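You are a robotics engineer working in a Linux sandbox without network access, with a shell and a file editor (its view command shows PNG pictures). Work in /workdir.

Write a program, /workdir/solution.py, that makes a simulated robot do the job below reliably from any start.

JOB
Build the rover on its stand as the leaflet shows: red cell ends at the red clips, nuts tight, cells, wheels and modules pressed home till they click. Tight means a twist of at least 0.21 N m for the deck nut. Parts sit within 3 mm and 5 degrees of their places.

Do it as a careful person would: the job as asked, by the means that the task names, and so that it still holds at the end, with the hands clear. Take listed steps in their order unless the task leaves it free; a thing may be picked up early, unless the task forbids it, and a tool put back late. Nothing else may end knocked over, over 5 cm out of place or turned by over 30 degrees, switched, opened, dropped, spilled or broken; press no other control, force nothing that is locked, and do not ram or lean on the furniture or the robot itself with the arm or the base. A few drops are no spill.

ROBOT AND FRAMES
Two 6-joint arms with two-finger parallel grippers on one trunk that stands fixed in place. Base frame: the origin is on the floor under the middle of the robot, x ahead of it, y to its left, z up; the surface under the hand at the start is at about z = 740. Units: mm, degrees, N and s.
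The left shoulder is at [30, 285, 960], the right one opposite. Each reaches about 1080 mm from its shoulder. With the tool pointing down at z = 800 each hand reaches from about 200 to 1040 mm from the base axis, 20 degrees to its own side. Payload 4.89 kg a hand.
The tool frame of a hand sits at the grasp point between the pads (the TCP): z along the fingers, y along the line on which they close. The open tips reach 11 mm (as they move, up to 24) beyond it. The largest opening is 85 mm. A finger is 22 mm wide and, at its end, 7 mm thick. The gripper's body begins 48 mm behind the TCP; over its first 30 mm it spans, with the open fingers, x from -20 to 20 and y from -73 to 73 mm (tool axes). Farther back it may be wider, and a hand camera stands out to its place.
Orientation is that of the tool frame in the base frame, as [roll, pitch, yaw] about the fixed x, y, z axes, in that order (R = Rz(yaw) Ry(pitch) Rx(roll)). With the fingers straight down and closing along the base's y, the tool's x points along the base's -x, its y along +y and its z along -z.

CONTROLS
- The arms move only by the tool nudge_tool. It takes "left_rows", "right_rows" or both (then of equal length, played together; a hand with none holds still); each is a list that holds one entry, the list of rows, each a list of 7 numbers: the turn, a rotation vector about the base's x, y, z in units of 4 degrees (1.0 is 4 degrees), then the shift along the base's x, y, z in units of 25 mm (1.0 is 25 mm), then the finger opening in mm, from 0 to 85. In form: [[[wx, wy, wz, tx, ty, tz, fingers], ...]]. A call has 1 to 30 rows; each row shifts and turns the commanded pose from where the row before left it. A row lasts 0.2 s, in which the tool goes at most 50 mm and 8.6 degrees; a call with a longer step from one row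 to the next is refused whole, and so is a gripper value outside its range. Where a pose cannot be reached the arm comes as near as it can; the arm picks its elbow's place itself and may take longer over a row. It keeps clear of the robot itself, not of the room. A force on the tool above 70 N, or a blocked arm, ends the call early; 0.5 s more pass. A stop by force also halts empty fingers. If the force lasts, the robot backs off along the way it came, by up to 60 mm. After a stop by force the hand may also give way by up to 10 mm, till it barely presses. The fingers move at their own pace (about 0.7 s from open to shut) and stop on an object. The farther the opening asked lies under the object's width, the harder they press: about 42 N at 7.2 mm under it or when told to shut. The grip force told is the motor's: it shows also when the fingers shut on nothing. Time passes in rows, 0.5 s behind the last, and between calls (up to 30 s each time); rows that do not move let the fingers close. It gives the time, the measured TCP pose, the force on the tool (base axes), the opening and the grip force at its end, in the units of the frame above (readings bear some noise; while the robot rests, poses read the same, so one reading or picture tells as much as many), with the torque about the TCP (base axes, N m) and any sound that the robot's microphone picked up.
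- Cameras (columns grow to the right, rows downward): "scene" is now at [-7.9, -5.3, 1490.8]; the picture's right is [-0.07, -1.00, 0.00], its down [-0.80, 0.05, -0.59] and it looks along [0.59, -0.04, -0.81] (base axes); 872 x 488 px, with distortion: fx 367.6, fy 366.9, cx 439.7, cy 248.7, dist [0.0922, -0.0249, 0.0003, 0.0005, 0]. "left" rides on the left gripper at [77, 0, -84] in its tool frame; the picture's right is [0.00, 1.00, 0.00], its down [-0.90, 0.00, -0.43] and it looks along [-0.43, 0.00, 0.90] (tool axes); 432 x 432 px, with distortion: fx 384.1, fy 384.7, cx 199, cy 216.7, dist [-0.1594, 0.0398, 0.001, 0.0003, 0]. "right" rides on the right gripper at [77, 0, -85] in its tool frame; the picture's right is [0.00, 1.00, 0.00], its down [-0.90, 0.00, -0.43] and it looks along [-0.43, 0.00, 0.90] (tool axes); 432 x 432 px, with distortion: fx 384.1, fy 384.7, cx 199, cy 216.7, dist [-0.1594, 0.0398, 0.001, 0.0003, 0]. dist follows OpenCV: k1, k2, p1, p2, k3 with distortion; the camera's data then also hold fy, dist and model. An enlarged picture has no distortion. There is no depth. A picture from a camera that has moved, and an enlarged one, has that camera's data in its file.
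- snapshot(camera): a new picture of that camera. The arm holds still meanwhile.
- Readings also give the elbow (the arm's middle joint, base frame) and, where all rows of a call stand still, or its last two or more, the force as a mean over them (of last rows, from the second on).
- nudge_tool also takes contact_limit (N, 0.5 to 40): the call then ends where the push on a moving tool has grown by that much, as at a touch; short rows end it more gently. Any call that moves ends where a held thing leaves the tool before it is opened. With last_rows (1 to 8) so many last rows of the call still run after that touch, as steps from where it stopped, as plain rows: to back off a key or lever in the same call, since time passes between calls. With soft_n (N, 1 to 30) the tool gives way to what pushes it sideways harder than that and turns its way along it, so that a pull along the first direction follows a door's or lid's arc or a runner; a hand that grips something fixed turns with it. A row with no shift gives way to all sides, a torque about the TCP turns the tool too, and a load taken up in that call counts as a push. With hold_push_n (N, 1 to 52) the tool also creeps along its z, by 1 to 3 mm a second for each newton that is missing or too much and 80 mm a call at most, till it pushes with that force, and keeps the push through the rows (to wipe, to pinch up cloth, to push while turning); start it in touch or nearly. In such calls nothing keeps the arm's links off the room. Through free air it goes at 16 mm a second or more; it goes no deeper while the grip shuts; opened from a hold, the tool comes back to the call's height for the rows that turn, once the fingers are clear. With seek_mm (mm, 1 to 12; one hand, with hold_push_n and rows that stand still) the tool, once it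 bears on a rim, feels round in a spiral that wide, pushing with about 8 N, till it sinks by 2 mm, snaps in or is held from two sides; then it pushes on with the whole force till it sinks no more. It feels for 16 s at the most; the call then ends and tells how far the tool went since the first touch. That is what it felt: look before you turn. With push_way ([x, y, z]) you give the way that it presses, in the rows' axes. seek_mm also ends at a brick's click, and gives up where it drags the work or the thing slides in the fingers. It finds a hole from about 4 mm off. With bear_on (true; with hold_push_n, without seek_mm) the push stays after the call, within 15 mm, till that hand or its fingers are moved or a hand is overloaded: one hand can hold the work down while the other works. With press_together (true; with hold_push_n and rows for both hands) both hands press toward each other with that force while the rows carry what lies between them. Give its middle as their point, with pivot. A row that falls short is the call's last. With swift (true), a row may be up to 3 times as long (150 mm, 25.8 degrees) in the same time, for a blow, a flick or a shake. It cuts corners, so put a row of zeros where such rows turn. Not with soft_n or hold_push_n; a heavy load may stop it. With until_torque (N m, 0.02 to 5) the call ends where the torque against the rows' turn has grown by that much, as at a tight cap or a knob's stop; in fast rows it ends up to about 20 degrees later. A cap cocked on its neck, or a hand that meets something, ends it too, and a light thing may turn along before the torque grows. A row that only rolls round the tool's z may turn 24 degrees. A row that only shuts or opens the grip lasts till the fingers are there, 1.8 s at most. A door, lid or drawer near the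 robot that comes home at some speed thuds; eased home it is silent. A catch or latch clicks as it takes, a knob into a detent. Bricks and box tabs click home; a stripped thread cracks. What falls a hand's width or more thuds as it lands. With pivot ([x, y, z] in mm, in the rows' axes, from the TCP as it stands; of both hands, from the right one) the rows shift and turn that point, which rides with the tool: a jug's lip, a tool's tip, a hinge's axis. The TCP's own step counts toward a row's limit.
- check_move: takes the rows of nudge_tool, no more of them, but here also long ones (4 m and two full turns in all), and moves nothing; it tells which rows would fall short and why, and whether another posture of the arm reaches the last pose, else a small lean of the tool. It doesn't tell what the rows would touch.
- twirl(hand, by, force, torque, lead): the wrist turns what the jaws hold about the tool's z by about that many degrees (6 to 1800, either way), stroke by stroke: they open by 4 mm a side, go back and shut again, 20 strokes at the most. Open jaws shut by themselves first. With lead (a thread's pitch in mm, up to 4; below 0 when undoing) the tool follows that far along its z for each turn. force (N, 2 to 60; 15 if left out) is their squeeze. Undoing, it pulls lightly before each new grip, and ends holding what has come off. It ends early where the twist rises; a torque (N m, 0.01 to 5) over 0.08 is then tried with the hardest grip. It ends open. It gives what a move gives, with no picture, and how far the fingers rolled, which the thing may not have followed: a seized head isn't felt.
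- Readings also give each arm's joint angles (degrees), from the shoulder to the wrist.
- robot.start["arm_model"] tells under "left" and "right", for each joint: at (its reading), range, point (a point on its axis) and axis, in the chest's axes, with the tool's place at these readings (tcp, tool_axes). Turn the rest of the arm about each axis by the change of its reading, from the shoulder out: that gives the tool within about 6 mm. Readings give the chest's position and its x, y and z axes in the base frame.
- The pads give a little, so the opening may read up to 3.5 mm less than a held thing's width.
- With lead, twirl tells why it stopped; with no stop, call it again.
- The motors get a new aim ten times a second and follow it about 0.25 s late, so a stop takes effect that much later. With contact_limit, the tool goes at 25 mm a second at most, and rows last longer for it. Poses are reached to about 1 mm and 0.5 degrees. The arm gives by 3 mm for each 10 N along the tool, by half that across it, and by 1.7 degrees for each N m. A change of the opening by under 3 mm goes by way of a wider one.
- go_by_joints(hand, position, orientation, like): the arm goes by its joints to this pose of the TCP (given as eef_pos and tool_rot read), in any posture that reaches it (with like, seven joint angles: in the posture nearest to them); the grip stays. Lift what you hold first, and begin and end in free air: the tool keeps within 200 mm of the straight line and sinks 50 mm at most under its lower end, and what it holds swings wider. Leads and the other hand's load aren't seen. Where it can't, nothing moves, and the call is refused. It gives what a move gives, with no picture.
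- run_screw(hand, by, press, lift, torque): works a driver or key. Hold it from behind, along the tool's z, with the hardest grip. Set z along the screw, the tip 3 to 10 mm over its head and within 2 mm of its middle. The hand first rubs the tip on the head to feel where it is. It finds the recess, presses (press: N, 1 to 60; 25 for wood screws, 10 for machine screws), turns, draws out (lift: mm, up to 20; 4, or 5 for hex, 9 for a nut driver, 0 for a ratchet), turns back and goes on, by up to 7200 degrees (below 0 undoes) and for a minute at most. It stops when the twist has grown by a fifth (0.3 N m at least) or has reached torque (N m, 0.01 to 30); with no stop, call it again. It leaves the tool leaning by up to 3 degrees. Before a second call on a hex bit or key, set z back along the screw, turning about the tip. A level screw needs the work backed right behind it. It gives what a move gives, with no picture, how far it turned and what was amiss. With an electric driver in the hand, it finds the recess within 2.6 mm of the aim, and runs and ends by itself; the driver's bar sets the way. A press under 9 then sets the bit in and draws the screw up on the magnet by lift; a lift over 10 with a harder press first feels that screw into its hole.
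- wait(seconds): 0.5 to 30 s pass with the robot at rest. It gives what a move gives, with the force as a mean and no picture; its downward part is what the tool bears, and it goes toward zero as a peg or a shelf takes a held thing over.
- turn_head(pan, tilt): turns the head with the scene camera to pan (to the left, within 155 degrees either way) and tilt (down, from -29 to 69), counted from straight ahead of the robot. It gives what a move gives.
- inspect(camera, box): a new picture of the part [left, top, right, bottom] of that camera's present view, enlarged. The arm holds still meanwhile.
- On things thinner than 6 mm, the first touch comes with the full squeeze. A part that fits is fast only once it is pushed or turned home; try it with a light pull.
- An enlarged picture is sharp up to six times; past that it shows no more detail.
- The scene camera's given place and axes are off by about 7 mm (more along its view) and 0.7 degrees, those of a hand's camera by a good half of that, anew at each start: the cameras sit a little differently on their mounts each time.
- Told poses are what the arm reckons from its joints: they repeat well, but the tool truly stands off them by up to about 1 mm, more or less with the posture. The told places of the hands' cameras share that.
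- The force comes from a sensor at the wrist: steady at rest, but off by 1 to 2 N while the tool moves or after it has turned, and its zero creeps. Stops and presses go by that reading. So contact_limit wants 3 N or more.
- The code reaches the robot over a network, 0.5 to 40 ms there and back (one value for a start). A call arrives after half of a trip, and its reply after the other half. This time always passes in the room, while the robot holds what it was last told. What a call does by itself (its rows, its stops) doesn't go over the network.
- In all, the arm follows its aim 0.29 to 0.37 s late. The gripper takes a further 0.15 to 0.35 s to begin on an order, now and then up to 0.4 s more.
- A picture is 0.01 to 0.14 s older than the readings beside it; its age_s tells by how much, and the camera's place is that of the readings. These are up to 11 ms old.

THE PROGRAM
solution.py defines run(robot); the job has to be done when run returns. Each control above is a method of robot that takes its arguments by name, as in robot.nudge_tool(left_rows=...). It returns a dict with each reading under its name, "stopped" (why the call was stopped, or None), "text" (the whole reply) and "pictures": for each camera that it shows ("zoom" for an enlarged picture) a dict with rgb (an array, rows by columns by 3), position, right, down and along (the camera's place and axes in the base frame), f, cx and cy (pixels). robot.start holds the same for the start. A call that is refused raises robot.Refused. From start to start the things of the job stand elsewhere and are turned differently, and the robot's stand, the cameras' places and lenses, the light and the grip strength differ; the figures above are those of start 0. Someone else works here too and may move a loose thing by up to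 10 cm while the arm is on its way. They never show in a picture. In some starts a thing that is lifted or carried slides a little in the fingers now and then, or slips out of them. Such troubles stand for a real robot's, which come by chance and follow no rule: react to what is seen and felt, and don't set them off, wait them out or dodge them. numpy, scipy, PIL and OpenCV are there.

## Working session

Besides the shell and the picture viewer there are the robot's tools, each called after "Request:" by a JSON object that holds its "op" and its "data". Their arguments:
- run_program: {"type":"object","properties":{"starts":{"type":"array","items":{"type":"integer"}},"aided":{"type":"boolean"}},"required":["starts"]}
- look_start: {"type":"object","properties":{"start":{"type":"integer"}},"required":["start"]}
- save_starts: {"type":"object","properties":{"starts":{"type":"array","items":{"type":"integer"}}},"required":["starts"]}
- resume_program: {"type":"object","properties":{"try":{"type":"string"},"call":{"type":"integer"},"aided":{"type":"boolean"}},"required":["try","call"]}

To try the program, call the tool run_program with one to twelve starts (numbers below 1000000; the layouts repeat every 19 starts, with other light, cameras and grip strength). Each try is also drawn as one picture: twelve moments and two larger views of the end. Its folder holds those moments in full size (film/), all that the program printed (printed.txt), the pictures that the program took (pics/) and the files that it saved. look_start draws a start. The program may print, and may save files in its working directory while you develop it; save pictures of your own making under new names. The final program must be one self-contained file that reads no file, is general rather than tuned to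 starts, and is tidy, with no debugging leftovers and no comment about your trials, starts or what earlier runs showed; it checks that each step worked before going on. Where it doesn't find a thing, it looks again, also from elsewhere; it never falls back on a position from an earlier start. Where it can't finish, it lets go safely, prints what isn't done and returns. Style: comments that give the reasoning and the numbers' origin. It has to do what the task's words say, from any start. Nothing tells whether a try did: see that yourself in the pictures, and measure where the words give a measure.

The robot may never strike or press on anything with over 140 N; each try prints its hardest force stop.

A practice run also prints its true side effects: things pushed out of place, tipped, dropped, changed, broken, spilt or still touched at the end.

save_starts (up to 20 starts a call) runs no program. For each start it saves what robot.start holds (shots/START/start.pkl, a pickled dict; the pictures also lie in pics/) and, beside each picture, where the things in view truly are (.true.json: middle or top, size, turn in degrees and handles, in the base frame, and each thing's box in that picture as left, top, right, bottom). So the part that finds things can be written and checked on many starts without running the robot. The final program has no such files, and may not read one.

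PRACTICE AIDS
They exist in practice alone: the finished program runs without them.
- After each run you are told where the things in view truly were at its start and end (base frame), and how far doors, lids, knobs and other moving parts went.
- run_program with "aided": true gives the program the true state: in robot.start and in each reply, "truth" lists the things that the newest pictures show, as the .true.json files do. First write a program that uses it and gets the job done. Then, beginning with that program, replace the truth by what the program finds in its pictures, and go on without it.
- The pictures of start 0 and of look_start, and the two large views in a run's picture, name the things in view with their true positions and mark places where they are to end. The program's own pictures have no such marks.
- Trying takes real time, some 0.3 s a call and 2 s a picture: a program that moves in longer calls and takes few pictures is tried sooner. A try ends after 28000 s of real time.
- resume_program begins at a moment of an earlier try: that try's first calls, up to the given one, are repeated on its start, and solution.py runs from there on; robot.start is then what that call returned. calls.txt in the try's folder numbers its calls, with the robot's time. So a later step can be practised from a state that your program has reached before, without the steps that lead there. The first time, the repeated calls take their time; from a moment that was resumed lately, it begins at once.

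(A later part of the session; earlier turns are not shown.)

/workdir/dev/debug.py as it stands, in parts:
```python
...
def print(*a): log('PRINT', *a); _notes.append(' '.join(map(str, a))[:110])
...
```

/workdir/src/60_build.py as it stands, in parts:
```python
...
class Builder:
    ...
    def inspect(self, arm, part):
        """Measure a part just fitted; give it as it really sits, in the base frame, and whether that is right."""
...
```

```bash
cd /workdir; cat runs/021*/solution.py; cat src/60_build.py
```

```text
import numpy as np
from scipy.spatial.transform import Rotation as R
def run(robot):
    r = dict(robot.start)
    def rows(rs, **k):
        for i in range(0, len(rs), 30):
            r.update(robot.nudge_tool(right_rows=[rs[i:i+30]], **k))
        return r['stopped']
    def go(p, w, step=25, **k):
        d = np.array(p, float) - r['right_eef_pos']
        t = (R.from_matrix(np.diag([-1., 1, -1])) * R.from_euler('xyz', r['right_tool_rot'], degrees=True).inv()).as_rotvec(degrees=True)
        n = int(max(np.linalg.norm(d) / step, np.linalg.norm(t) / 8)) + 1
        return rows([[*map(float, t / n / 4), *map(float, d / n / 25), w]] * n + [[0, 0, 0, 0, 0, 0, w]] * 2, **k)
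    for x in (601.7, 469.8):
        z = 781 + 33 + 23.7
        go((x, -100, z + 120), 40); go((x, -100, z + 30), 40); go((x, -100, z + 30), 40)
        print('down', go((x, -100, z), 40, 3, contact_limit=4), r['right_eef_pos'])
        rows([[0, 0, 0, 0, 0, 0, 0]] * 8); t0 = np.array(r['right_wrist_torque']); y0 = r['right_tool_rot'][2]
        for k in range(1, 25):
            rows([[0, 0, -0.3 / 4, 0, 0, 0, 0]] + [[0, 0, 0, 0, 0, 0, 0]] * 2)
            t = np.array(r['right_wrist_torque']) - t0
            print(x, 'asked %.1f turned %.1f torque %.3f' % (0.3 * k, (y0 - r['right_tool_rot'][2] + 180) % 360 - 180, t[2]), r['right_width'])
            if abs(t[2]) > 0.24: break
        rows([[0, 0, 0, 0, 0, 0, 40]] * 5); go((x, -100, z + 120), 40, 10)
    go((560, -330, 1150), 40)
    robot.snapshot(camera='scene')


# ------------------------------------------------------------------------------------ the build

PITCH, THREAD = 1.25, 7.4       # the studs are M8, and a nut meets the thread this far above the deck
TIGHT = 0.3                     # N m, with a margin over the 0.21 asked
PUSH = 9                        # enough for every click; the mat slides from 11 N, a gripped part from 15
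ATTEMPTS = 8                    # for each part
ASIDE = (0, 0.5, -0.5, 1, -1, 0.25, -0.25, 1.5, -1.5, 0.75, -0.75, 2, -2)       # tries at a slot with 0.8 mm of play
LOOKOUT = 60                    # from this height the camera sees the rover under a held wheel


def places():
    """The places in the order of the leaflet's steps, in the rover's frame."""
    studs, corners = (STUD_X, -STUD_X), [(x, side) for side in (1, -1) for x in (STUD_X, -STUD_X)]
    # Slanting fingers would meet the pockets' walls, so a spacer may slide the last bit by itself.
    spacer_turns = [frame(EZ * drop) @ twin for drop in (0, 6, 12) for twin in SPACER.twins]
    return [
        *(Place(SPACER, frame((x, 0, 10)), 50, 60, 25, turns=spacer_turns) for x in studs),
        *(Place(CELL, frame((x, 0.5, 9)), 20, 0) for x in (CELL_X, -CELL_X)),       # its red end has a nub
        Place(LINE, frame((-105.2, 0, 0)), 14, 0),
        *(Place(MOTOR, frame((x, side * POCKET_Y, 10), turn(EZ * (90 - 90 * side))), 20, 15, 3.3) for x, side in corners),
        Place(DECK, frame((0, 0, DECK_Z)), 30, 15, 8),
        *(Place(NUT, frame((x, 0, DECK_TOP + 7)), 24, 0, 13) for x in studs),
        *(Place(WHEEL, frame((x, side * 65, 10), turn(EX * 90)), 20, 60, way=-side * EY) for x, side in corners),
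        Place(BOARD, frame((0, 0, DECK_TOP)), 14, 0),
        Place(BEACON, frame((94, 0, DECK_TOP)), 14, 0),
        Place(SONAR, frame((-94, 0, DECK_TOP)), 14, 0),
    ]


class Builder:
    def __init__(self, robot):
        self.robot, self.readings = robot, dict(robot.start)
        self.arms = [Arm(robot, side, self.readings) for side in ('left', 'right')]     # the busy one first
        self.arms[0].other, self.arms[1].other = self.arms[::-1]
        self.bench = self.wide = self.held = None       # held: the plan by which the load was taken
        self.scene_mount, self.scene_gains = np.eye(4), np.ones(3)
        self.failed, self.laid_out, self.faults = [], [], []
        self.sought = 0                                 # how many of the lost parts have been hunted for

    # ---- getting about

    def is_free(self, arm, way, opening):
        """Whether the hand, its load and the arm keep clear of everything along a route."""
        # The floor counts as 36 mm higher: a part not yet seen may stand that tall.
        obstacles = self.bench.things() + FLOOR.at(shifted(self.bench.rover, 36 * EZ))
        neighbour = arm.other.body(arm.other.joints)
        # In steps of 10 mm no finger can pass through a stud unnoticed, even as it opens or shuts.
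        poses = [pose for (a, _), (b, _) in zip(way, way[1:]) for pose in between(a, b, 10)]
        widths = np.linspace(arm.width, opening, int(abs(opening - arm.width) / 25 + 1.9))
        return (all(arm.clears(joints, obstacles, neighbour) for _, joints in way[1:])
                and all(clearance(obstacles, width, pose) >= 7 for width in widths for pose in poses)
                and (not arm.load or all(gap(obstacles, arm.load.kind, pose @ arm.load.pose) >= 7 for pose in poses)))

    def find_way(self, arm, goal, opening):
        """Routes up, across and down to a pose, or None.

        A load is carried low, in case it slips; an empty hand that has far to go passes over everything.
        """
        start = arm.pose
        low = (20, 40, 60) if arm.load or np.linalg.norm(goal[:2, 3] - start[:2, 3]) < 30 else ()
        for height, detour in itertools.product((*low, 90, 120, 170, 240), (0, 1, 2)):
            corners = [shifted(pose, EZ * max(0, self.bench.rover[2, 3] + height - pose[2, 3])) for pose in (start, goal)]
            if detour == 1:                             # set the hand upright for the way across
                corners[1:1] = [frame(pose[:3, 3], upright(pose)) for pose in corners]
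            if detour == 2:                             # go by the middle of the table
                middle = self.bench.rover[:3, 3] + (-60, 100 * arm.sign, height)
                corners.insert(1, frame(middle, upright(start)))
            legs, joints = [], arm.joints
            for a, b in zip([start, *corners], [*corners, goal]):
                legs.append(arm.route(a, b, joints, 30))
                if legs[-1] is None:
                    break
                joints = legs[-1][-1][1]
            if legs[-1] and self.is_free(arm, sum(legs[1:-1], legs[0][-1:]), arm.width if opening is None else opening):
                return [[pose for pose, _ in leg] for leg in legs]
        return None

    def travel(self, arm, goal, opening=None):
        legs = self.find_way(arm, goal, opening)
        if not legs:
            raise Trouble(f'there is no free way for the {arm.side} arm')
        for number, leg in enumerate(legs):
            if number == 1 and opening is not None:
                arm.opening = opening
            if number == 1 or np.abs(twist_between(arm.pose, leg[-1])).max() > 2:
                # A load comes down gently: something may have fallen or been put where it is going.
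                arm.follow(leg, **({'contact_limit': 8} if arm.load and leg is legs[-1] else {}))

    def use(self, arm):
        """Clear the table for one arm: the other waits out to its side."""
        if np.linalg.norm(arm.other.pose[:3, 3] - arm.other.aside[:3, 3]) > 20:
            self.travel(arm.other, arm.other.aside)
        self.arms = [arm, arm.other]

    def raise_hands(self):
        """Both hands high and ahead of their shoulders, where they hide nothing from the head."""
        for arm in self.arms:
            goal = frame((560, arm.sign * 330, 1150), pointing())
            if self.bench:
                self.travel(arm, goal)
            else:
                arm.line(goal)

    # ---- looking

    def zoom(self, centre, xs, ys, zs):
        """An enlarged view from the head of a region round a point."""
        pixels = self.wide.project(centre + np.array(list(itertools.product(xs, ys, zs))))
        box = np.clip([pixels.min(0) - 5, pixels.max(0) + 5], 0, self.wide.size).astype(int).ravel().tolist()
        return View(self.robot.inspect(camera='scene', box=box)['pictures']['zoom'], self.scene_mount, self.scene_gains)

    def overview(self):
        """Views of the mat's two halves and of the table round them."""
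        return [self.zoom(self.bench.rover[:3, 3], (-280, 230), (-60 * side, 540 * side), (TABLE_Z, 0)) for side in (1, -1)]

    def find_rover(self):
        """Find the chassis and the leaflet from the head, turning it if need be; give the view."""
        for head in (None, (0, 55), (25, 55), (-25, 55), (0, 40)):
            if head:
                self.robot.turn_head(pan=head[0], tilt=head[1])
            self.wide = View(self.robot.snapshot(camera='scene')['pictures']['scene'])
            spots = self.wide.on_level(blobs(self.wide, PLATE, None), PLATE_HEIGHT)
            for spot in spots[np.linalg.norm(spots[:, :2] - (600, 0), axis=1) < 400][:2]:
                view = self.zoom(spot, (-150, 400), (-250, 250), (TABLE_Z, 120))
                rover, score = find_chassis(view)
                if score > LIKELY:
                    self.scene_gains = mat_gains(view, rover)
                    view.balance(self.scene_gains)
                    self.bench = Bench(rover, find_leaflet(view, rover))
                    return view
        raise Trouble('the chassis is not to be seen')

    def touch(self, arm, point, reach):
        """Feel with shut fingers for a top within reach of that point's height; give how much higher it is."""
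        above = frame(point + EZ * (fingertip(0) + reach), upright(arm.pose))
        self.travel(arm, above, opening=0)
        felt = arm.feel(shifted(above, -2 * reach * EZ), step=2)
        rise = arm.pose[2, 3] - fingertip(0) - point[2]
        arm.line(backed(arm.pose, HOVER))
        if not felt:
            raise Trouble('nothing was felt where something should be')
        return rise

    def calibrate_hand(self, arm, first):
        """Find how a hand's camera sits, from views of the chassis; the first hand also places the rover.

        Turning the hand between views tells the camera's place from the rover's; shifting it tells their turns apart.
        """
        self.use(arm)
        rover, views, match = self.bench.rover, [], 0
        spread = (0.3, 0.3, 2, 20, 20, 3) if first else (0.1, 0.1, 0.1, 0.7, 0.7, 0.7)
        for distance, y, yaw, tilt in ((300, 0, 0, -20), (240, 70, 0, 10), (240, -70, 0, 10), (240, 0, -75 * arm.sign, 0),
                                       (240, 0, 75 * arm.sign, 0), (240, 0, 150 * arm.sign, -10)):
            pose = arm.facing(rover[:3, 3] + y * EY, distance, pointing(yaw, tilt))
            if not self.find_way(arm, pose, 85):
                continue
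            self.travel(arm, pose, opening=85)
            views.append(arm.look())
            if len(views) == 1:
                arm.gains = mat_gains(views[0], rover)
                views[0].balance(arm.gains)
            if match < SURE:                            # no good fit so far: start afresh from this view
                for view in views:
                    view.pose = view.told
                seen, score = find_chassis(views[-1])
                rover = seen if score > FAINT else self.bench.rover
            rover, arm.mount, match = calibrate(views, rover, self.bench.rover, spread, (12, 9, 6, 4, 2.5, 1.5))
        if first and match > 0.3:
            self.bench.rover = rover
            self.travel(arm, frame(rover[:3, 3] + 100 * EZ, pointing()))
            self.bench.rover = shifted(rover, EZ * self.touch(arm, rover[:3, 3], 20))   # the plate's middle is bare
            spread = (0.3, 0.3, 2, 20, 20, 0.05)
        rover, arm.mount, match = calibrate(views, rover, self.bench.rover, spread, (3, 2, 1.5, 1, 0.7))
        if match < 0.3:
            raise Trouble(f'the {arm.side} camera does not make out the chassis')
        if first:
            self.bench.rover = rover
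        return views

    def prepare(self):
        """Find the rover, calibrate the three cameras on it and find all parts."""
        self.raise_hands()
        views = [self.find_rover(), *self.overview()]
        seen = self.bench.rover
        for arm in self.arms:                           # clear of the other arm's work, and of the walls
            arm.aside = frame((350, seen[1, 3] + arm.sign * 500, 1050), pointing())
            arm.parked = arm.body(arm.solve(arm.aside))
        self.arms.sort(key=lambda arm: -arm.sign * seen[1, 3])
        close = [view for k, arm in enumerate(list(self.arms)) for view in self.calibrate_hand(arm, k == 0)]
        for view in views:
            view.pose = shifted(view.pose, self.bench.rover[:3, 3] - seen[:3, 3])
        self.scene_mount = calibrate(views, self.bench.rover, self.bench.rover, (0.01,) * 6, (4, 3, 2, 1.5, 1), 2)[1]
        self.bench.leaflet = find_leaflet(views[0], self.bench.rover)
        self.bench.search(views[1:])
        self.bench.search(close[1::2])
        self.hunt(KINDS, lambda: not any(map(self.bench.missing, KINDS)))

    def survey(self):
        """Look over the whole table again from the head, and give up parts that have plainly gone."""
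        self.raise_hands()
        views = self.overview()
        self.bench.follow_rover(views, None, 16)
        for part in list(self.bench.loose):
            others = self.bench.things(but=part).near(part.middle(), 200)
            spread = resting_spread(part.pose, part.kind, 2, 2)
            scores = [settle([view], part.kind, part.pose, others, spread)[1]
                      for view in views if shown(view, part.kind, part.pose, others) > 0.8]
            if max(scores, default=1) < FAINT:
                self.bench.lose(part)
        return views

    def peer(self, point, distance, yaws=(0, 60, -60, 120, -120)):
        """A view of a point through one hand's camera, in a list; empty if no hand gets there."""
        arms = sorted(self.arms, key=lambda arm: -arm.sign * (point[1] - self.bench.rover[1, 3]) - 150 * (arm is self.arms[0]))
        for yaw, tilt, arm in itertools.product(yaws, (5, -20, 25), arms):
            pose = arm.facing(point, distance, pointing(yaw, tilt))
            joints = arm.solve(pose)
            if joints is not None and arm.clears(joints, self.bench.things(), arm.other.parked):
                self.use(arm)
                if self.find_way(arm, pose, 85):
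                    self.travel(arm, pose, opening=85)
                    return [arm.look()]
        return []

    def hunt(self, kinds, enough):
        """Look for missing parts: at the doubtful places, from the head, then all over the table."""
        grid = [(x, side * y, MAT_Z) for side in (1, -1) for y in (110, 330, 550) for x in (-190, -10, 170)]
        visited = []
        for spot in [None, *apply(self.bench.rover, grid)]:
            for _ in range(3 if spot is None else 1):
                doubts = [part for part in self.bench.doubts if part.kind in kinds and self.bench.missing(part.kind)
                          and not any(part.kind is other.kind and part.overlaps(other) for other in visited)]
< truncated lines 261-356 >
...sp it; give the plan as it was carried out."""
        arm, part = plan.arm, plan.part
        self.failed.append((arm, plan.pick))
        if grazing(part.middle() - (plan.hover @ arm.camera)[:3, 3]) and not part.examined:
            self.use(arm)
            if not self.examine(part):
                raise Trouble(f'the {part.kind.name} is not where it was')
        self.use(arm)
        for _ in range(4):
            self.travel(arm, plan.hover, plan.opening)
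            view = arm.look()
            if not self.bench.measure(view, part):
                raise Trouble(f'the {part.kind.name} is not where it was')
            for other in list(self.bench.loose):
                if other is not part and gap(other.solid(), part.kind, part.pose) < 45:
                    self.bench.measure(view, other)
            self.bench.search([view])
            plan = Planner(self.bench, part, self.failed[:-1]).plan(plan.place, [arm], hovering=True)
            if not plan:
                raise Trouble(f'the {part.kind.name} cannot be grasped as it lies')
            if turned(plan.hover, arm.pose) < 8 and np.linalg.norm(plan.hover[:3, 3] - arm.pose[:3, 3]) < 12:
                break
        else:
            self.travel(arm, plan.hover, plan.opening)
        if arm.opening != plan.opening:
            arm.grip(plan.opening)
        arm.trim(plan.hover)
        if arm.feel(plan.pick, step=3) and np.linalg.norm(arm.pose[:3, 3] - plan.pick[:3, 3]) > 2:
            raise Trouble(f'something is in the way to the {part.kind.name}')
        # The pads centre the part and square it up; only the other errors of the hand's pose stay.
        hand = twisted(plan.pick, twist_between(plan.pick, arm.pose) * (0, 1, 0, 1, 0, 1))
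        arm.grip(plan.width - 10)
        if not plan.fits(arm.width):
            raise Trouble(f'the {part.kind.name} is not in the fingers')
        self.bench.loose.remove(part)
        arm.load, self.held = Part(part.kind, inverse(hand) @ part.pose), plan
        if plan.slide.any():
            arm.line(shifted(arm.pose, plan.slide), 6)
        return plan

    def let_go(self, arm):
        """Open a little and draw the fingers back; give the pose in which the part was left."""
        pose, arm.load = arm.pose @ arm.load.pose, None
        arm.grip(arm.width + PLAY)
        arm.line(backed(arm.pose, HOVER), 8)
        return pose

    def lay(self, arm, pose):
        """Set the load down with the hand at about that pose; a touch tells the height."""
        self.travel(arm, shifted(pose, 14 * EZ))
        arm.feel(shifted(pose, -3 * EZ), step=1.5)
        part, left = self.held.part, self.let_go(arm)
        sunk = min(0, gap(FLOOR.at(self.bench.rover), part.kind, left))         # the arm gave way by that much
        part.pose, part.examined = shifted(left, -sunk * EZ), False
        self.bench.loose.append(part)
        self.bench.measure(arm.look(), part)

    def sight(self, arm):
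        """Measure the load in the fingers and the rover in one picture, so that the camera's errors cancel.

        Give the rover's pose as it is seen.
        """
        view, load, built = arm.look(), arm.load, self.bench.built().at(self.bench.rover)
        kind, taken, shaded = load.kind, arm.pose @ load.pose, view.lenient(0.5)
        shaded.set_mat(MAT.at(self.bench.rover))
        # How deep it sits is known from the grasp far better than one picture can tell.
        spread = stiffness_of(load.pose, kind, (0.5, 2, 0.7, 1.5, 0.7, 0.2))
        best = Part(kind, *settle([shaded], kind, taken, built, spread, (3, 2, 1.5, 1, 0.7, 0.5)))
        if best.score < LIKELY or np.linalg.norm(best.middle() - apply(taken, kind.middle)) > 1.6 or turned(best.pose, taken) > 3:
            # It has slid: downward most likely, and it may have swivelled between the pads.
            closing, found = arm.pose[:3, 1], [Part(kind, best.pose, 0.85 * best.score)]
            level = frame(arm.pose[:3, 3] + fingertip(arm.width) * arm.pose[:3, 2],
                          np.array([unit(np.cross(closing, EZ)), closing, EZ]).T)
            for drop, swivel in itertools.product((0, 4, 8), (0, -15, 15)):
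                guess = frame(-drop * EZ, turn(swivel * EY)) @ inverse(level) @ taken
                spread = stiffness_of(guess, kind, (1, 10, 1, 1, 0.7, 3))
                found.append(Part(kind, *settle([shaded], kind, level @ guess, built, spread, (4, 3, 2, 1.5, 1, 0.7, 0.5))))
            best = max(found, key=lambda part: part.score)
        if best.score < FAINT:
            raise Trouble(f'the {kind.name} is not seen in the fingers')
        load.pose, load.score = inverse(arm.pose) @ best.pose, best.score
        for reach in (4, 16):
            rover = self.bench.follow_rover([view], best.solid(), reach)
            if rover is not None:
                return rover
        raise Trouble('the rover is not where it was')

    def sink_motor(self, arm, place, put):
        """Feel a motor into its pocket one wall at a time; give whether it has gone in.

        Pressing would wedge it, and a spiral search drags the loose chassis along.
        """
        across, outward, way = place.pose[:3, 0], place.pose[:3, 1], place.way
        put = shifted(put, 4 * outward)                 # here it clears the high inner wall
        # A touch on top of a side wall shows how deep it really sits in the fingers.
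        put = place.short(put, arm.probe(shifted(put, 2.5 * across), way) - WALL)
        if not any(arm.probe(shifted(put, aside * across), way) < WALL - 2.2 for aside in ASIDE):
            return False
        # Now it lies between the side walls, on the low outer one: in to the inner wall, and down along it.
        for _ in range(6):
            arm.follow([place.short(arm.aim, 1.3)])
            arm.feel(shifted(arm.aim, -7 * outward), limit=3, step=0.7)
            arm.feel(shifted(arm.aim, (arm.short_of(put, way) + 1.5) * way - 0.2 * outward), step=1.2)
            if arm.short_of(put, way) < place.catch:
                return True
        return False

    def insert(self, arm, place, put):
        """Bring the load home from just short of its place; give whether it may be let go."""
        kind, way = place.kind, place.way
        arm.trim(place.short(put, place.travel - 2))
        arm.clicked = False
        if kind is MOTOR:
            return self.sink_motor(arm, place, put)
        arm.feel(place.short(put, -1), step=1.2)
        # A cell that is off lengthwise wedges on an end clip, 12 mm short; its side clips, at 6, give way.
        if kind is CELL and arm.short_of(put, way) > 9:
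            if not any(arm.probe(shifted(put, aside * place.pose[:3, 1]), way) < 9 for aside in ASIDE[1:]):
                return False
        if place.catch:
            # A nut stops on its thread; a spacer or the deck drops the last few mm by itself.
            if arm.short_of(put, way) > (place.catch if kind is NUT else 4):
                arm.press(way, 8, seek_mm=4)
            return arm.short_of(put, way) < place.catch
        arm.press(way, PUSH)
        if not arm.clicked:
            arm.press(way, PUSH, seek_mm=4)
            arm.press(way, PUSH + 5 * (kind is not WHEEL and not arm.clicked))
        return arm.clicked

    def inspect(self, arm, part):
        """Measure a part just fitted; give it as it really sits, in the base frame, and whether that is right."""
        kind, views = part.kind, [arm.look()]
        for again in (True, False):
            self.bench.follow_rover(views[-1:], part.solid().at(self.bench.rover), 4)
            wanted, built = self.bench.rover @ part.pose, self.bench.built().at(self.bench.rover)
            # Its stud or pocket holds it sideways; what can go wrong is its height and its tilt.
            spread = stiffness_of(part.pose, kind, (5, 5, 2, 0.5, 0.5, 3))
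            seen = Part(kind, *settle([view.lenient() for view in views], kind, wanted, built, spread, (5, 4, 2.5, 1.5, 1, 0.7)))
            rise = (apply(seen.pose, kind.skin) - apply(wanted, kind.skin))[:, 2].max()
            right = seen.score > FAINT / 2 and rise < 2.5 + kind.radius / 50
            if right or not again:
                return seen, right
            views += self.peer(apply(wanted, kind.middle), 170, (60, -60, 0))

    def tighten(self, arm, nut):
        """Run the held nut down its stud till it lies on the deck and takes the twist."""
        spot, arm.load = (arm.pose @ arm.load.pose)[:2, 3], None
        arm.grip(arm.width + PLAY)
        # With their tips at the nut's middle, the open fingers pass over the deck's peg and header.
        level = (self.bench.rover @ nut.pose)[2, 3]
        down = frame((*spot, level + fingertip(28)), upright(arm.pose))
        arm.trim(shifted(down, THREAD * EZ))
        for _ in range(3):
            stopped = None
            for _ in range(5):                          # a call does two or three of the thread's six turns
                left = (arm.pose[2, 3] - down[2, 3] + 1.5) / PITCH * 360
                if not stopped and left > 60:
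                    stopped = arm.call('twirl', hand=arm.side, by=min(1800, left), lead=PITCH, torque=TIGHT)['stopped']
            arm.opening = arm.width
            arm.line(backed(arm.pose, HOVER), 8)
            seen, right = self.inspect(arm, nut)
            if right and 'twist' in str(stopped):
                print(f'nut: {stopped}')
                return
            if seen.score < FAINT:
                self.bench.lose(seen)
                raise Trouble('the nut is not on its stud')
            self.use(arm)
            self.travel(arm, shifted(down, EZ * max(0.5, seen.pose[2, 3] - level)), opening=40)
        self.faults.append('a nut is not tight')        # it can't be lifted off again, so go on without it

    def leave_motor(self, arm, part):
        """Let go of a motor and give whether it is all the way down; if not, take hold of it again.

        One end may have stayed up on the pocket's wall, which a touch shows better than a picture.
        """
        pose, load = arm.pose, arm.load
        self.let_go(arm)
        if self.touch(arm, (self.bench.rover @ part.pose)[:3, 3] + 10 * EZ, 9) < 2:
            return True
        self.travel(arm, backed(pose, HOVER), self.held.opening)
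        arm.feel(pose, step=3)
        arm.load = load
        arm.grip(self.held.width - 10)
        if not self.held.fits(arm.width):
            raise Trouble('the motor does not sit right')
        return False

    def seat(self, plan, place):
        """Fit the load in a place of the rover."""
        arm, kind, part = plan.arm, place.kind, Part(place.kind, place.pose)
        start = plan.place.short(plan.put, place.travel)
        for _ in range(3):
            # A wheel in front of its shaft would hide the rover, so it is sighted from higher up.
            self.travel(arm, shifted(start, EZ * LOOKOUT * (kind is WHEEL)))
            rover = self.sight(arm)
            there, put = place.at(rover), rover @ place.pose @ plan.turn @ inverse(arm.load.pose)
            if turned(put, plan.put) > 5 and Planner(self.bench, plan.part).entry(plan.width, there, put) < 0.5:
                raise Trouble(f'the {kind.name} sits too crooked in the fingers')
            if self.insert(arm, there, put) and (kind is not MOTOR or self.leave_motor(arm, part)):
                break
            start = there.short(put, place.travel)
            arm.line(there.short(arm.aim, place.travel - arm.short_of(put, there.way)), 4)
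        else:
            raise Trouble(f'the {kind.name} does not go home')
        if kind is NUT:
            self.tighten(arm, part)
        elif kind is not MOTOR:
            self.let_go(arm)
        if kind in (SPACER, DECK):                      # these don't click, so see that they are down
            seen, right = self.inspect(arm, part)
            if not right:
                self.bench.loose.append(seen)
                raise Trouble(f'the {kind.name} does not sit right')
        self.bench.fitted.append(part)

    def recover(self):
        """After a mishap: set down what the hand still holds, and draw it back."""
        arm = self.arms[0]
        arm.grip(arm.opening)                           # empty fingers close now
        if arm.load and self.held.fits(arm.width):
            part, shift = self.held.part, self.held.slide
            if part.middle()[2] > self.bench.rover[2, 3]:       # it came off the rover, and must not go back there
                shift = self.open_spots(part)[0] - (*part.middle()[:2], apply(part.pose, part.kind.skin)[:, 2].min())
            return self.lay(arm, shifted(self.held.pick, shift))
        if arm.load:
            self.bench.lose(Part(arm.load.kind, arm.pose @ arm.load.pose))
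            arm.load = None
        arm.grip(max(arm.opening, arm.width + PLAY))
        if arm.pose[2, 3] < self.bench.rover[2, 3] + 80:
            arm.line(backed(arm.pose, HOVER), 8)

    def mount(self, place):
        """Find a part for this place and fit it, going about it anew after each mishap."""
        kind, self.failed = place.kind, []
        for attempt in range(ATTEMPTS):
            try:
                if attempt:
                    self.recover()
                self.gather(kind)
                if not self.bench.parts(kind):
                    break
                there = place.at(self.bench.rover)
                plan = self.choose(there)
                first = [part for part in self.in_the_way(there) if not plan or part is not plan.part]
                if plan and plan.cost > AWKWARD and plan.part not in self.laid_out:
                    first.append(plan.part)
                if self.lay_out(first):
                    continue
                blocking = [part for part in first if gap(kind.solid.at(there.pose), part.kind, part.pose) < -2]
                if plan and not blocking:
                    return self.seat(self.take(plan), place)
                self.make_room(blocking or self.bench.parts(kind))
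            except (Trouble, self.robot.Refused) as trouble:
                print(f'{kind.name}: {trouble}')
        raise Trouble(f'no {kind.name} could be fitted')

    def build(self):
        todo = places()
        try:
            self.prepare()
            while todo:
                self.mount(todo[0])
                print(f'{todo.pop(0).kind.name} fitted at {self.readings["time_s"]:.0f} s')
            print('The rover is built' + ''.join(f', but {fault}' for fault in self.faults) + '.')
        except (Trouble, self.robot.Refused) as trouble:
            print(f'Giving up: {trouble}.  Not done:', ', '.join(place.kind.name for place in todo))
        for step in ([self.recover] if todo and self.bench else []) + [self.raise_hands]:
            try:
                step()
            except (Trouble, self.robot.Refused) as trouble:
                print(f'While clearing the hands: {trouble}')


def run(robot):
    Builder(robot).build()
```

```bash
cd /workdir; cat src/40_arm.py; ls src; for r in runs/019_*; do echo $r; grep -n -i "twirl\|nut" $r/printed.txt | head -10; done | head -150
```

```text
# ------------------------------------------------------------------------------------ the arms

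DOWN = np.diag([-1.0, 1.0, -1.0])       # fingers straight down, camera on the robot's side


class Trouble(Exception):
    """A step did not go as planned."""


def pointing(yaw=0, tilt=0):
    """The tool pointing down, turned by yaw and then tilted so as to raise its camera."""
    return turn(EZ * yaw) @ DOWN @ turn(EY * tilt)


def upright(pose):
    """The nearest rotation in which the tool points straight down."""
    return swing(pose[:3, 2], -EZ) @ pose[:3, :3]


def between(start, goal, step, long_way=False):
    """Poses on the straight way from start to goal, at most step mm and 8 degrees apart."""
    lean = turn_vector(swing(start[:3, 2], goal[:3, 2]))
    roll = turn_vector((turn(lean) @ start[:3, :3]).T @ goal[:3, :3])[2]
    roll -= long_way * np.copysign(360, roll)
    shift = goal[:3, 3] - start[:3, 3]
    count = int(max(np.linalg.norm(shift) / step, (np.linalg.norm(lean) + abs(roll)) / 8)) + 1
    return [frame(start[:3, 3] + share * shift, turn(lean * share) @ start[:3, :3] @ turn(EZ * roll * share))
            for share in np.arange(1, count + 1) / count]


class Arm:
    """One arm with its gripper and camera."""

    JOINTS = [0, 1, 3, 4, 5, 6]         # the readings have a seventh entry that never moves

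    def __init__(self, robot, side, readings):
        self.robot, self.side, self.readings = robot, side, readings
        self.sign = 1 if side == 'left' else -1
        self.opening, self.load, self.clicked = 85, None, False
        self.other = self.aside = self.parked = None    # the other arm; this one's waiting pose, and its body there
        self.aim = self.pose                            # the commanded pose, from which rows count
        self.mount, self.gains = np.eye(4), np.ones(3)
        self.camera = inverse(self.pose) @ View(robot.start['pictures'][side]).told
        model = robot.start['arm_model'][side]
        chest = frame(robot.start['chest position'], np.array(robot.start['chest axes']).T)
        self.zero, self.range = (np.array(model[key])[self.JOINTS] for key in ('at', 'range'))
        self.points = apply(chest, np.array(model['point'])[self.JOINTS])
        self.axes = unit(np.array(model['axis'])[self.JOINTS] @ chest[:3, :3].T)
        self.tool = chest @ frame(model['tcp'], np.array(model['tool_axes']).T)

    @property
    def pose(self):
        angles = self.readings[self.side + '_tool_rot']
        return frame(self.readings[self.side + '_eef_pos'], Rotation.from_euler('xyz', angles, degrees=True).as_matrix())

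    @property
    def joints(self):
        return np.array(self.readings[self.side + '_joint angles'])[self.JOINTS]

    @property
    def width(self):
        return self.readings[self.side + '_width']

    @property
    def force(self):
        return np.array(self.readings[self.side + '_contact_force'])

    def chain(self, joints):
        """The tool's pose at these joint angles, with a point on each joint's axis and that axis."""
        rotation, shift, points, axes = np.eye(3), np.zeros(3), [], []
        for point, axis, angle in zip(self.points, self.axes, joints - self.zero):
            points.append(rotation @ point + shift)
            axes.append(rotation @ axis)
            rotation = rotation @ turn(axis * angle)
            shift = points[-1] - rotation @ point
        return frame(shift, rotation) @ self.tool, np.array(points), np.array(axes)

    def leeway(self, joints):
        """How many degrees more than is needed they keep from the stops, and from a straight elbow or wrist."""
        room = np.minimum(joints - self.range[:, 0], self.range[:, 1] - joints) - (3, 3, 7, 3, 3, 3)
        return min(*room, 70 - abs(abs(joints[4]) - 90))

    def solve(self, goal, joints=None, spare=0):
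        """Joint angles with that leeway for a pose, near the given ones or in the usual posture; or None."""
        fresh = joints is None
        if fresh:
            roll = turn_vector(self.tool[:3, :3].T @ swing(goal[:3, 2], self.tool[:3, 2]) @ goal[:3, :3])[2]
            joints = self.zero + np.eye(6)[5] * roll * np.sign(self.axes[5] @ self.tool[:3, 2])
        for _ in range(30):
            pose, points, axes = self.chain(joints)
            # A radian counts as 300 mm; the damping keeps the steps small near full stretch.
            error = np.r_[goal[:3, 3] - pose[:3, 3], 300 * np.radians(turn_vector(goal[:3, :3] @ pose[:3, :3].T))]
            if np.linalg.norm(error) < 0.5:
                if fresh:
                    joints[5] = (joints[5] + 180) % 360 - 180
                return joints if self.leeway(joints) > spare else None
            jacobian = np.vstack([np.cross(axes, pose[:3, 3] - points).T, 300 * axes.T])
            step = np.degrees(jacobian.T @ np.linalg.solve(jacobian @ jacobian.T + 25 * np.eye(6), error))
            joints = joints + step * min(1, 20 / np.abs(step).max())
        return None

    def links(self, joints):
        """Points along the forearm and the wrist, which are about 55 mm in radius."""
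        points = self.chain(joints)[1]
        return np.concatenate([np.linspace(a, b, 4) for a, b in zip(points[2:4], points[3:5])])

    def body(self, joints):
        """The arm and the hand as rods thick enough to take in their housings and the camera."""
        pose, points, _ = self.chain(joints)
        points = [*points[1:], apply(pose, 20 * EZ)]
        return sum(rod(a, b, 95, HAND) for a, b in zip(points, points[1:]) if np.linalg.norm(b - a) > 1)

    def clears(self, joints, obstacles, neighbour):
        """Whether the links keep off the obstacles, and links and hand off the other arm's body."""
        pose, links = self.chain(joints)[0], self.links(joints)
        hand = apply(pose, np.outer((0, -80, -160), EZ))
        return obstacles.distances(links).min() > 65 and neighbour.distances(np.r_[links, hand]).min() > 100

    def route(self, start, goal, joints, step=40):
        """A straight way that the joints can follow, as (pose, joint angles) pairs, or None.

        The wrist turns less than a full circle, so it may have to roll the long way round.
        """
        for long_way in (False, True):
            found, angles = [], joints
            for pose in between(start, goal, step, long_way):
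                angles = self.solve(pose, angles, min(0, self.leeway(joints) - 2))
                if angles is None:
                    break
                found.append((pose, angles))
            else:
                return found
        return None

    def call(self, control, **arguments):
        reply = getattr(self.robot, control)(**arguments)
        self.readings.update(reply)
        self.aim = self.pose
        self.clicked |= any(line.startswith('heard') and ('snap' in line or 'click' in line)
                            for line in reply['text'].splitlines())
        return reply

    def play(self, poses, **options):
        """Go through these poses; give the reason if the move ended early."""
        poses = [self.aim, *poses]
        rows = [[*map(float, turn_vector(b[:3, :3] @ a[:3, :3].T) / 4), *map(float, (b[:3, 3] - a[:3, 3]) / 25),
                 float(self.opening)] for a, b in zip(poses, poses[1:])]
        for first in range(0, len(rows), 30):
            stopped = self.call('nudge_tool', **{self.side + '_rows': [rows[first:first + 30]]}, **options)['stopped']
            if stopped:
                return stopped
        # The joints move in steps that come to about 1 mm at the tool.  Correcting for such an
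        # error in full would add it to the next one, so only a part of it is taken for sag.
        error = twist_between(poses[-1], self.pose)
        if np.linalg.norm(error) < 1.4:
            self.aim = twisted(poses[-1], 0.3 * error)
        return None

    def follow(self, poses, **options):
        """Go through these poses in free air."""
        for _ in range(2):
            stopped = self.play([*poses, poses[-1]], **options)
            if stopped:
                raise Trouble(f'the {self.side} arm was stopped: {stopped}')
            error = twist_between(self.pose, poses[-1])
            if np.linalg.norm(error[3:]) < 12 and np.linalg.norm(error[:3]) < 4:
                return
            # The aim is not known if the hand began by bearing on something.
            poses, options = between(self.aim, poses[-1], 10), {'contact_limit': 8}
        raise Trouble(f'the {self.side} arm fell short of its aim')

    def line(self, goal, step=25):
        self.follow(between(self.aim, goal, step))

    def trim(self, goal):
        """Go to a pose nearby, as closely as the joints' steps allow."""
        for _ in range(3):
            self.line(goal, 10)
            if np.linalg.norm(twist_between(self.pose, goal)) < 0.9:
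                break

    def feel(self, goal, limit=4, step=4):
        """Go slowly toward a pose; give whether something was touched on the way."""
        return self.play(between(self.aim, goal, step), contact_limit=limit) is not None

    def short_of(self, pose, way):
        return float((pose[:3, 3] - self.pose[:3, 3]) @ way)

    def probe(self, pose, way):
        """Back off, get in line with a pose and feel toward it along a way; give how far short of it that ends."""
        self.follow([shifted(self.aim, -2 * way), shifted(pose, -(self.short_of(pose, way) + 2) * way)])
        self.feel(shifted(pose, 1.5 * way), step=1.2)
        return self.short_of(pose, way)

    def press(self, way, force, **options):
        """Push along a way with that force for 1.6 s, then take the load off.

        The arm gives by about 0.25 mm for each N, and would lunge that far when the fingers open.
        """
        self.play([self.aim] * 8, hold_push_n=force, push_way=way.tolist(), **options)
        self.play([shifted(self.aim, 0.25 * min(0, self.force @ way) * way)] * 2)

    def grip(self, opening):
        self.opening = float(np.clip(opening, 0, 85))
        self.play([self.aim] * 2)

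    def look(self):
        """A view through the hand's camera; an enlargement of the whole picture has no distortion."""
        rows, columns = self.robot.start['pictures'][self.side]['rgb'].shape[:2]
        picture = self.robot.inspect(camera=self.side, box=[0, 0, columns, rows])['pictures']['zoom']
        return View(picture, self.mount, self.gains, fingers(np.clip(self.width, 0, 85)).at(self.pose))

    def facing(self, point, distance, rotation):
        """The pose with that rotation from which the camera sees the point in its middle."""
        return frame(point - rotation @ apply(self.camera, EZ * distance), rotation)
00_head.py
10_models.py
20_vision.py
30_bench.py
40_arm.py
50_plan.py
60_build.py
runs/019_start117
11:nut: the twist at the wrist rose to the torque asked for
12:nut fitted at 721 s
13:nut: the twist at the wrist rose to the torque asked for
14:nut fitted at 918 s
runs/019_start118
13:nut: the twist at the wrist rose to the torque asked for
14:nut fitted at 763 s
15:nut: the twist at the wrist rose to the torque asked for
16:nut fitted at 955 s
runs/019_start124
13:nut: the twist at the wrist rose to the torque asked for
14:nut fitted at 760 s
15:nut: the twist at the wrist rose to the torque asked for
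16:nut fitted at 956 s
runs/019_start127
13:nut: the twist at the wrist rose to the torque asked for
14:nut fitted at 845 s
15:nut: the twist at the wrist rose to the torque asked for
16:nut fitted at 1040 s
runs/019_start129
13:nut: the twist at the wrist rose to the torque asked for
14:nut fitted at 766 s
15:nut: the twist at the wrist rose to the torque asked for
16:nut fitted at 962 s
runs/019_start132
12:nut: the twist at the wrist rose to the torque asked for
13:nut fitted at 846 s
14:nut: the twist at the wrist rose to the torque asked for
15:nut fitted at 1047 s
runs/019_start133
11:nut: the twist at the wrist rose to the torque asked for
12:nut fitted at 758 s
13:nut: the twist at the wrist rose to the torque asked for
14:nut fitted at 953 s
runs/019_start135
11:nut: the twist at the wrist rose to the torque asked for
12:nut fitted at 726 s
13:nut: the twist at the wrist rose to the torque asked for
14:nut fitted at 918 s
runs/019_start142
11:nut: the twist at the wrist rose to the torque asked for
12:nut fitted at 786 s
13:nut: the twist at the wrist rose to the torque asked for
14:nut fitted at 977 s
runs/019_start144
15:nut: the twist at the wrist rose to the torque asked for
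16:nut fitted at 912 s
17:nut: the twist at the wrist rose to the torque asked for
18:nut fitted at 1117 s
runs/019_start147
11:nut: the twist at the wrist rose to the torque asked for
12:nut fitted at 797 s
13:nut: the twist at the wrist rose to the torque asked for
14:nut fitted at 984 s
runs/019_start150
13:nut: the twist at the wrist rose to the torque asked for
14:nut fitted at 1000 s
15:nut: the twist at the wrist rose to the torque asked for
16:nut fitted at 1188 s
```

```bash
cd /workdir; cat > solution.py <<'EOF'
import numpy as np
from scipy.spatial.transform import Rotation as R
def run(robot):
    r = dict(robot.start)
    def rows(rs, **k):
        for i in range(0, len(rs), 30):
            r.update(robot.nudge_tool(right_rows=[rs[i:i+30]], **k))
        return r['stopped']
    def go(p, w, step=25, yaw=0, **k):
        d = np.array(p, float) - r['right_eef_pos']
        t = (R.from_euler('z', yaw, degrees=True) * R.from_matrix(np.diag([-1., 1, -1])) * R.from_euler('xyz', r['right_tool_rot'], degrees=True).inv()).as_rotvec(degrees=True)
        n = int(max(np.linalg.norm(d) / step, np.linalg.norm(t) / 8)) + 1
        return rows([[*map(float, t / n / 4), *map(float, d / n / 25), w]] * n + [[0, 0, 0, 0, 0, 0, w]] * 2, **k)
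    def truth(tag):
        s = robot.snapshot(camera='right')
        for t in s.get('truth', []):
            if 'nut' in str(t.get('name', t)) or 'deck' in str(t.get('name', '')):
                print('   ', tag, {k: v for k, v in t.items() if k not in ('box', 'boxes')})
    x = 601.7
    z = 781 + 33 + 23.7
    go((x, -100, z + 120), 40); go((x, -100, z + 30), 40); go((x, -100, z + 30), 40)
    robot.inspect(camera='right', box=[100, 100, 330, 330])
    truth('before')
    for yaw in (0, 15):
        go((x, -100, z + 30), 40, yaw=yaw)
        print('down', go((x, -100, z), 40, 3, yaw=yaw, contact_limit=4), r['right_eef_pos'])
        rows([[0, 0, 0, 0, 0, 0, 40]] * 4); print('free', r['right_wrist_torque'], r['right_contact_force'])
        t0 = np.array(r['right_wrist_torque'])
        rows([[0, 0, 0, 0, 0, 0, 0]] * 8); y0 = r['right_tool_rot'][2]
        print('shut', r['right_wrist_torque'], r['right_contact_force'], r['right_width'], r['right_gripper_force'])
        for k in range(1, 21):
            rows([[0, 0, -0.6 / 4, 0, 0, 0, 0]] + [[0, 0, 0, 0, 0, 0, 0]] * 2)
            t = np.array(r['right_wrist_torque']) - t0
            print('yaw', yaw, 'turned %.1f torque %.3f' % ((y0 - r['right_tool_rot'][2] + 180) % 360 - 180, t[2]), r['right_contact_force'], r['right_width'], r['right_gripper_force'])
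            if abs(t[2]) > 0.24: break
        rows([[0, 0, 0, 0, 0, 0, 40]] * 5); go((x, -100, z + 30), 40, 10, yaw=yaw)
        truth('after yaw %d' % yaw)
    go((x, -100, z + 30), 40); go((x, -100, z), 36, 3, contact_limit=4)
    q = robot.twirl(hand='right', by=40, lead=1.25, torque=0.22); r.update(q)
    print(q['text'])
    go((x, -100, z + 30), 40, 10); truth('after twirl')
    go((x, -100, z + 120), 40, 10)
    go((560, -330, 1150), 40)
    robot.snapshot(camera='scene')
EOF
```

```text
(no output)
```

Request:
{"op": "resume_program", "data": {"try": "019_start135", "call": 457, "aided": true}}

```text
start 135: the program ran to its end; ended at 1362 s after 67 calls; force stops 0; side effects: none; picture: runs/022_start135/film.png
truly, at the start (base frame, mm): gear motor middle [400.0, 63.0, 760.0], turned 90.0 degrees; gear motor middle [400.0, -262.0, 760.0], turned 90.0 degrees; gear motor middle [455.0, 63.0, 760.0], turned 90.0 degrees; gear motor middle [455.0, -262.0, 760.0], turned 90.0 degrees; deck spacer middle [566.0, 104.0, 760.0], turned 139.0 degrees; deck spacer middle [310.0, 215.0, 750.0], turned -123.0 degrees; top deck middle [635.0, -370.0, 765.0], turned 0.0 degrees; rover wheel middle [401.0, 142.0, 758.0], turned 77.0 degrees; rover wheel middle [318.0, -326.0, 754.0], turned -115.0 degrees; rover wheel middle [420.0, 265.0, 758.0], turned -90.0 degrees; rover wheel middle [420.0, -465.0, 758.0], turned -90.0 degrees; battery cell middle [639.0, 80.0, 759.0], turned -90.0 degrees; deck nut middle [561.0, -222.0, 757.0], turned -99.0 degrees; battery cell middle [618.0, -10.0, 759.0], turned -113.0 degrees; deck nut middle [538.0, -285.0, 757.0], turned 47.0 degrees; controller board middle [470.0, -15.0, 760.0], turned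 -85.0 degrees
truly, at the end (base frame, mm): gear motor middle [470.0, -57.0, 791.0], turned -90.0 degrees; gear motor middle [469.0, -141.0, 791.0], turned -90.0 degrees; gear motor middle [601.0, -57.0, 791.0], turned -90.0 degrees; gear motor middle [601.0, -142.0, 791.0], turned -90.0 degrees; top deck middle [536.0, -99.0, 808.0], turned -90.0 degrees; rover wheel middle [601.0, -35.0, 791.0], turned 0.0 degrees; rover wheel middle [601.0, -164.0, 791.0], turned 0.0 degrees; rover wheel middle [470.0, -34.0, 791.0], turned -27.0 degrees; rover wheel middle [469.0, -164.0, 791.0], turned 0.0 degrees; battery cell middle [513.0, -99.0, 791.0], turned -90.0 degrees; deck nut middle [601.0, -100.0, 814.0], turned -130.0 degrees; battery cell middle [557.0, -99.0, 791.0], turned -90.0 degrees; deck nut middle [469.0, -99.0, 814.0], turned 24.0 degrees; controller board middle [536.0, -99.0, 817.0], turned -90.0 degrees; sonar sensor middle [441.0, -100.0, 824.0], turned -90.0 degrees; line sensor middle [430.0, -99.0, 787.0], turned -91.0 degrees
torque 0.180 [1.0, -0.8, -0.1] 28.0 26.4
yaw 15 turned 5.1 torque 0.170 [0.7, -0.2, -0.1] 28.0 26.4
yaw 15 turned 5.8 torque 0.150 [0.8, -0.3, -0.2] 28.0 25.8
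yaw 15 turned 6.5 torque 0.150 [0.3, -3.4, 0.3] 28.0 26.0
yaw 15 turned 7.2 torque 0.150 [0.5, -1.3, 0.5] 28.0 24.6
yaw 15 turned 8.0 torque 0.160 [0.5, -3.6, -0.1] 28.0 25.8
yaw 15 turned 8.3 torque 0.190 [0.6, -0.8, 0.0] 28.0 25.7
yaw 15 turned 9.0 torque 0.140 [0.5, -0.7, 0.1] 28.0 26.1
yaw 15 turned 9.8 torque 0.140 [0.4, -3.8, 0.5] 28.0 25.7
yaw 15 turned 10.0 torque 0.130 [3.3, -0.9, 0.3] 28.0 25.8
yaw 15 turned 10.8 torque 0.120 [3.6, -1.3, 0.4] 28.0 25.6
yaw 15 turned 11.6 torque 0.130 [0.8, -4.1, 1.1] 28.0 26.0
    after yaw 15 {'name': 'top deck', 'centre': [536.0, -100.0, 808.0], 'size': [54.0, 206.0, 14.0], 'yaw': -90.0, 'tilt': 0, 'foot_top_z': [801.0, 814.0]}
    after yaw 15 {'name': 'deck nut', 'centre': [601.0, -101.0, 814.0], 'size': [28.0, 28.0, 14.0], 'yaw': -131.0, 'tilt': 0, 'foot_top_z': [807.0, 821.0]}
    after yaw 15 {'name': 'deck nut', 'centre': [469.0, -99.0, 814.0], 'size': [28.0, 28.0, 14.0], 'yaw': 24.0, 'tilt': 0, 'foot_top_z': [807.0, 821.0]}
time_s: 1354.0
left_eef_pos: [559.8, 329.9, 1148.9]
left_tool_rot: [179.5, -0.2, -180.0]
left_contact_force: [0.0, -0.3, 0.0]
left_mean force: [-0.05, -0.35, 0.04]
left_wrist_torque: [0.04, 0.01, 0.0]
left_width: 52.8
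left_gripper_force: 0.1
left_joint angles: [-4.9, -0.1, 0.0, 89.2, 88.9, 90.5, -4.9]
left_elbow: [60.0, 413.1, 1385.0]
right_eef_pos: [600.9, -99.4, 838.0]
right_tool_rot: [-179.5, 0.2, 161.4]
right_contact_force: [0.6, -1.4, 0.5]
right_mean force: [0.69, -1.52, 0.5]
right_wrist_torque: [0.15, 0.07, 0.01]
right_width: 42.5
right_gripper_force: 0.0
right_joint angles: [18.6, 29.9, 0.0, 99.3, 129.1, 90.6, 37.2]
right_elbow: [259.0, -345.8, 1328.0]
chest position: [-0.1, 0.0, 959.9]
chest axes: [[1.0, 0.0, 0.0], [0.0, 1.0, 0.0], [0.0, 0.0, 1.0]]
head pan, tilt: [-5.5, 57.8]
fingers rolled: 16.0
strokes: 2
stopped: the twist at the wrist rose to the torque asked for
    after twirl {'name': 'top deck', 'centre': [536.0, -99.0, 808.0], 'size': [54.0, 206.0, 14.0], 'yaw': -90.0, 'tilt': 0, 'foot_top_z': [801.0, 814.0]}
    after twirl {'name': 'deck nut', 'centre': [601.0, -100.0, 814.0], 'size': [28.0, 28.0, 14.0], 'yaw': -130.0, 'tilt': 0, 'foot_top_z': [807.0, 821.0]}
    after twirl {'name': 'deck nut', 'centre': [469.0, -99.0, 814.0], 'size': [28.0, 28.0, 14.0], 'yaw': 24.0, 'tilt': 0, 'foot_top_z': [807.0, 821.0]}
```

```bash
cd /workdir; cp tmp/final_019.py solution.py; cmp solution.py tmp/final_019.py && echo restored
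```

```text
restored
```

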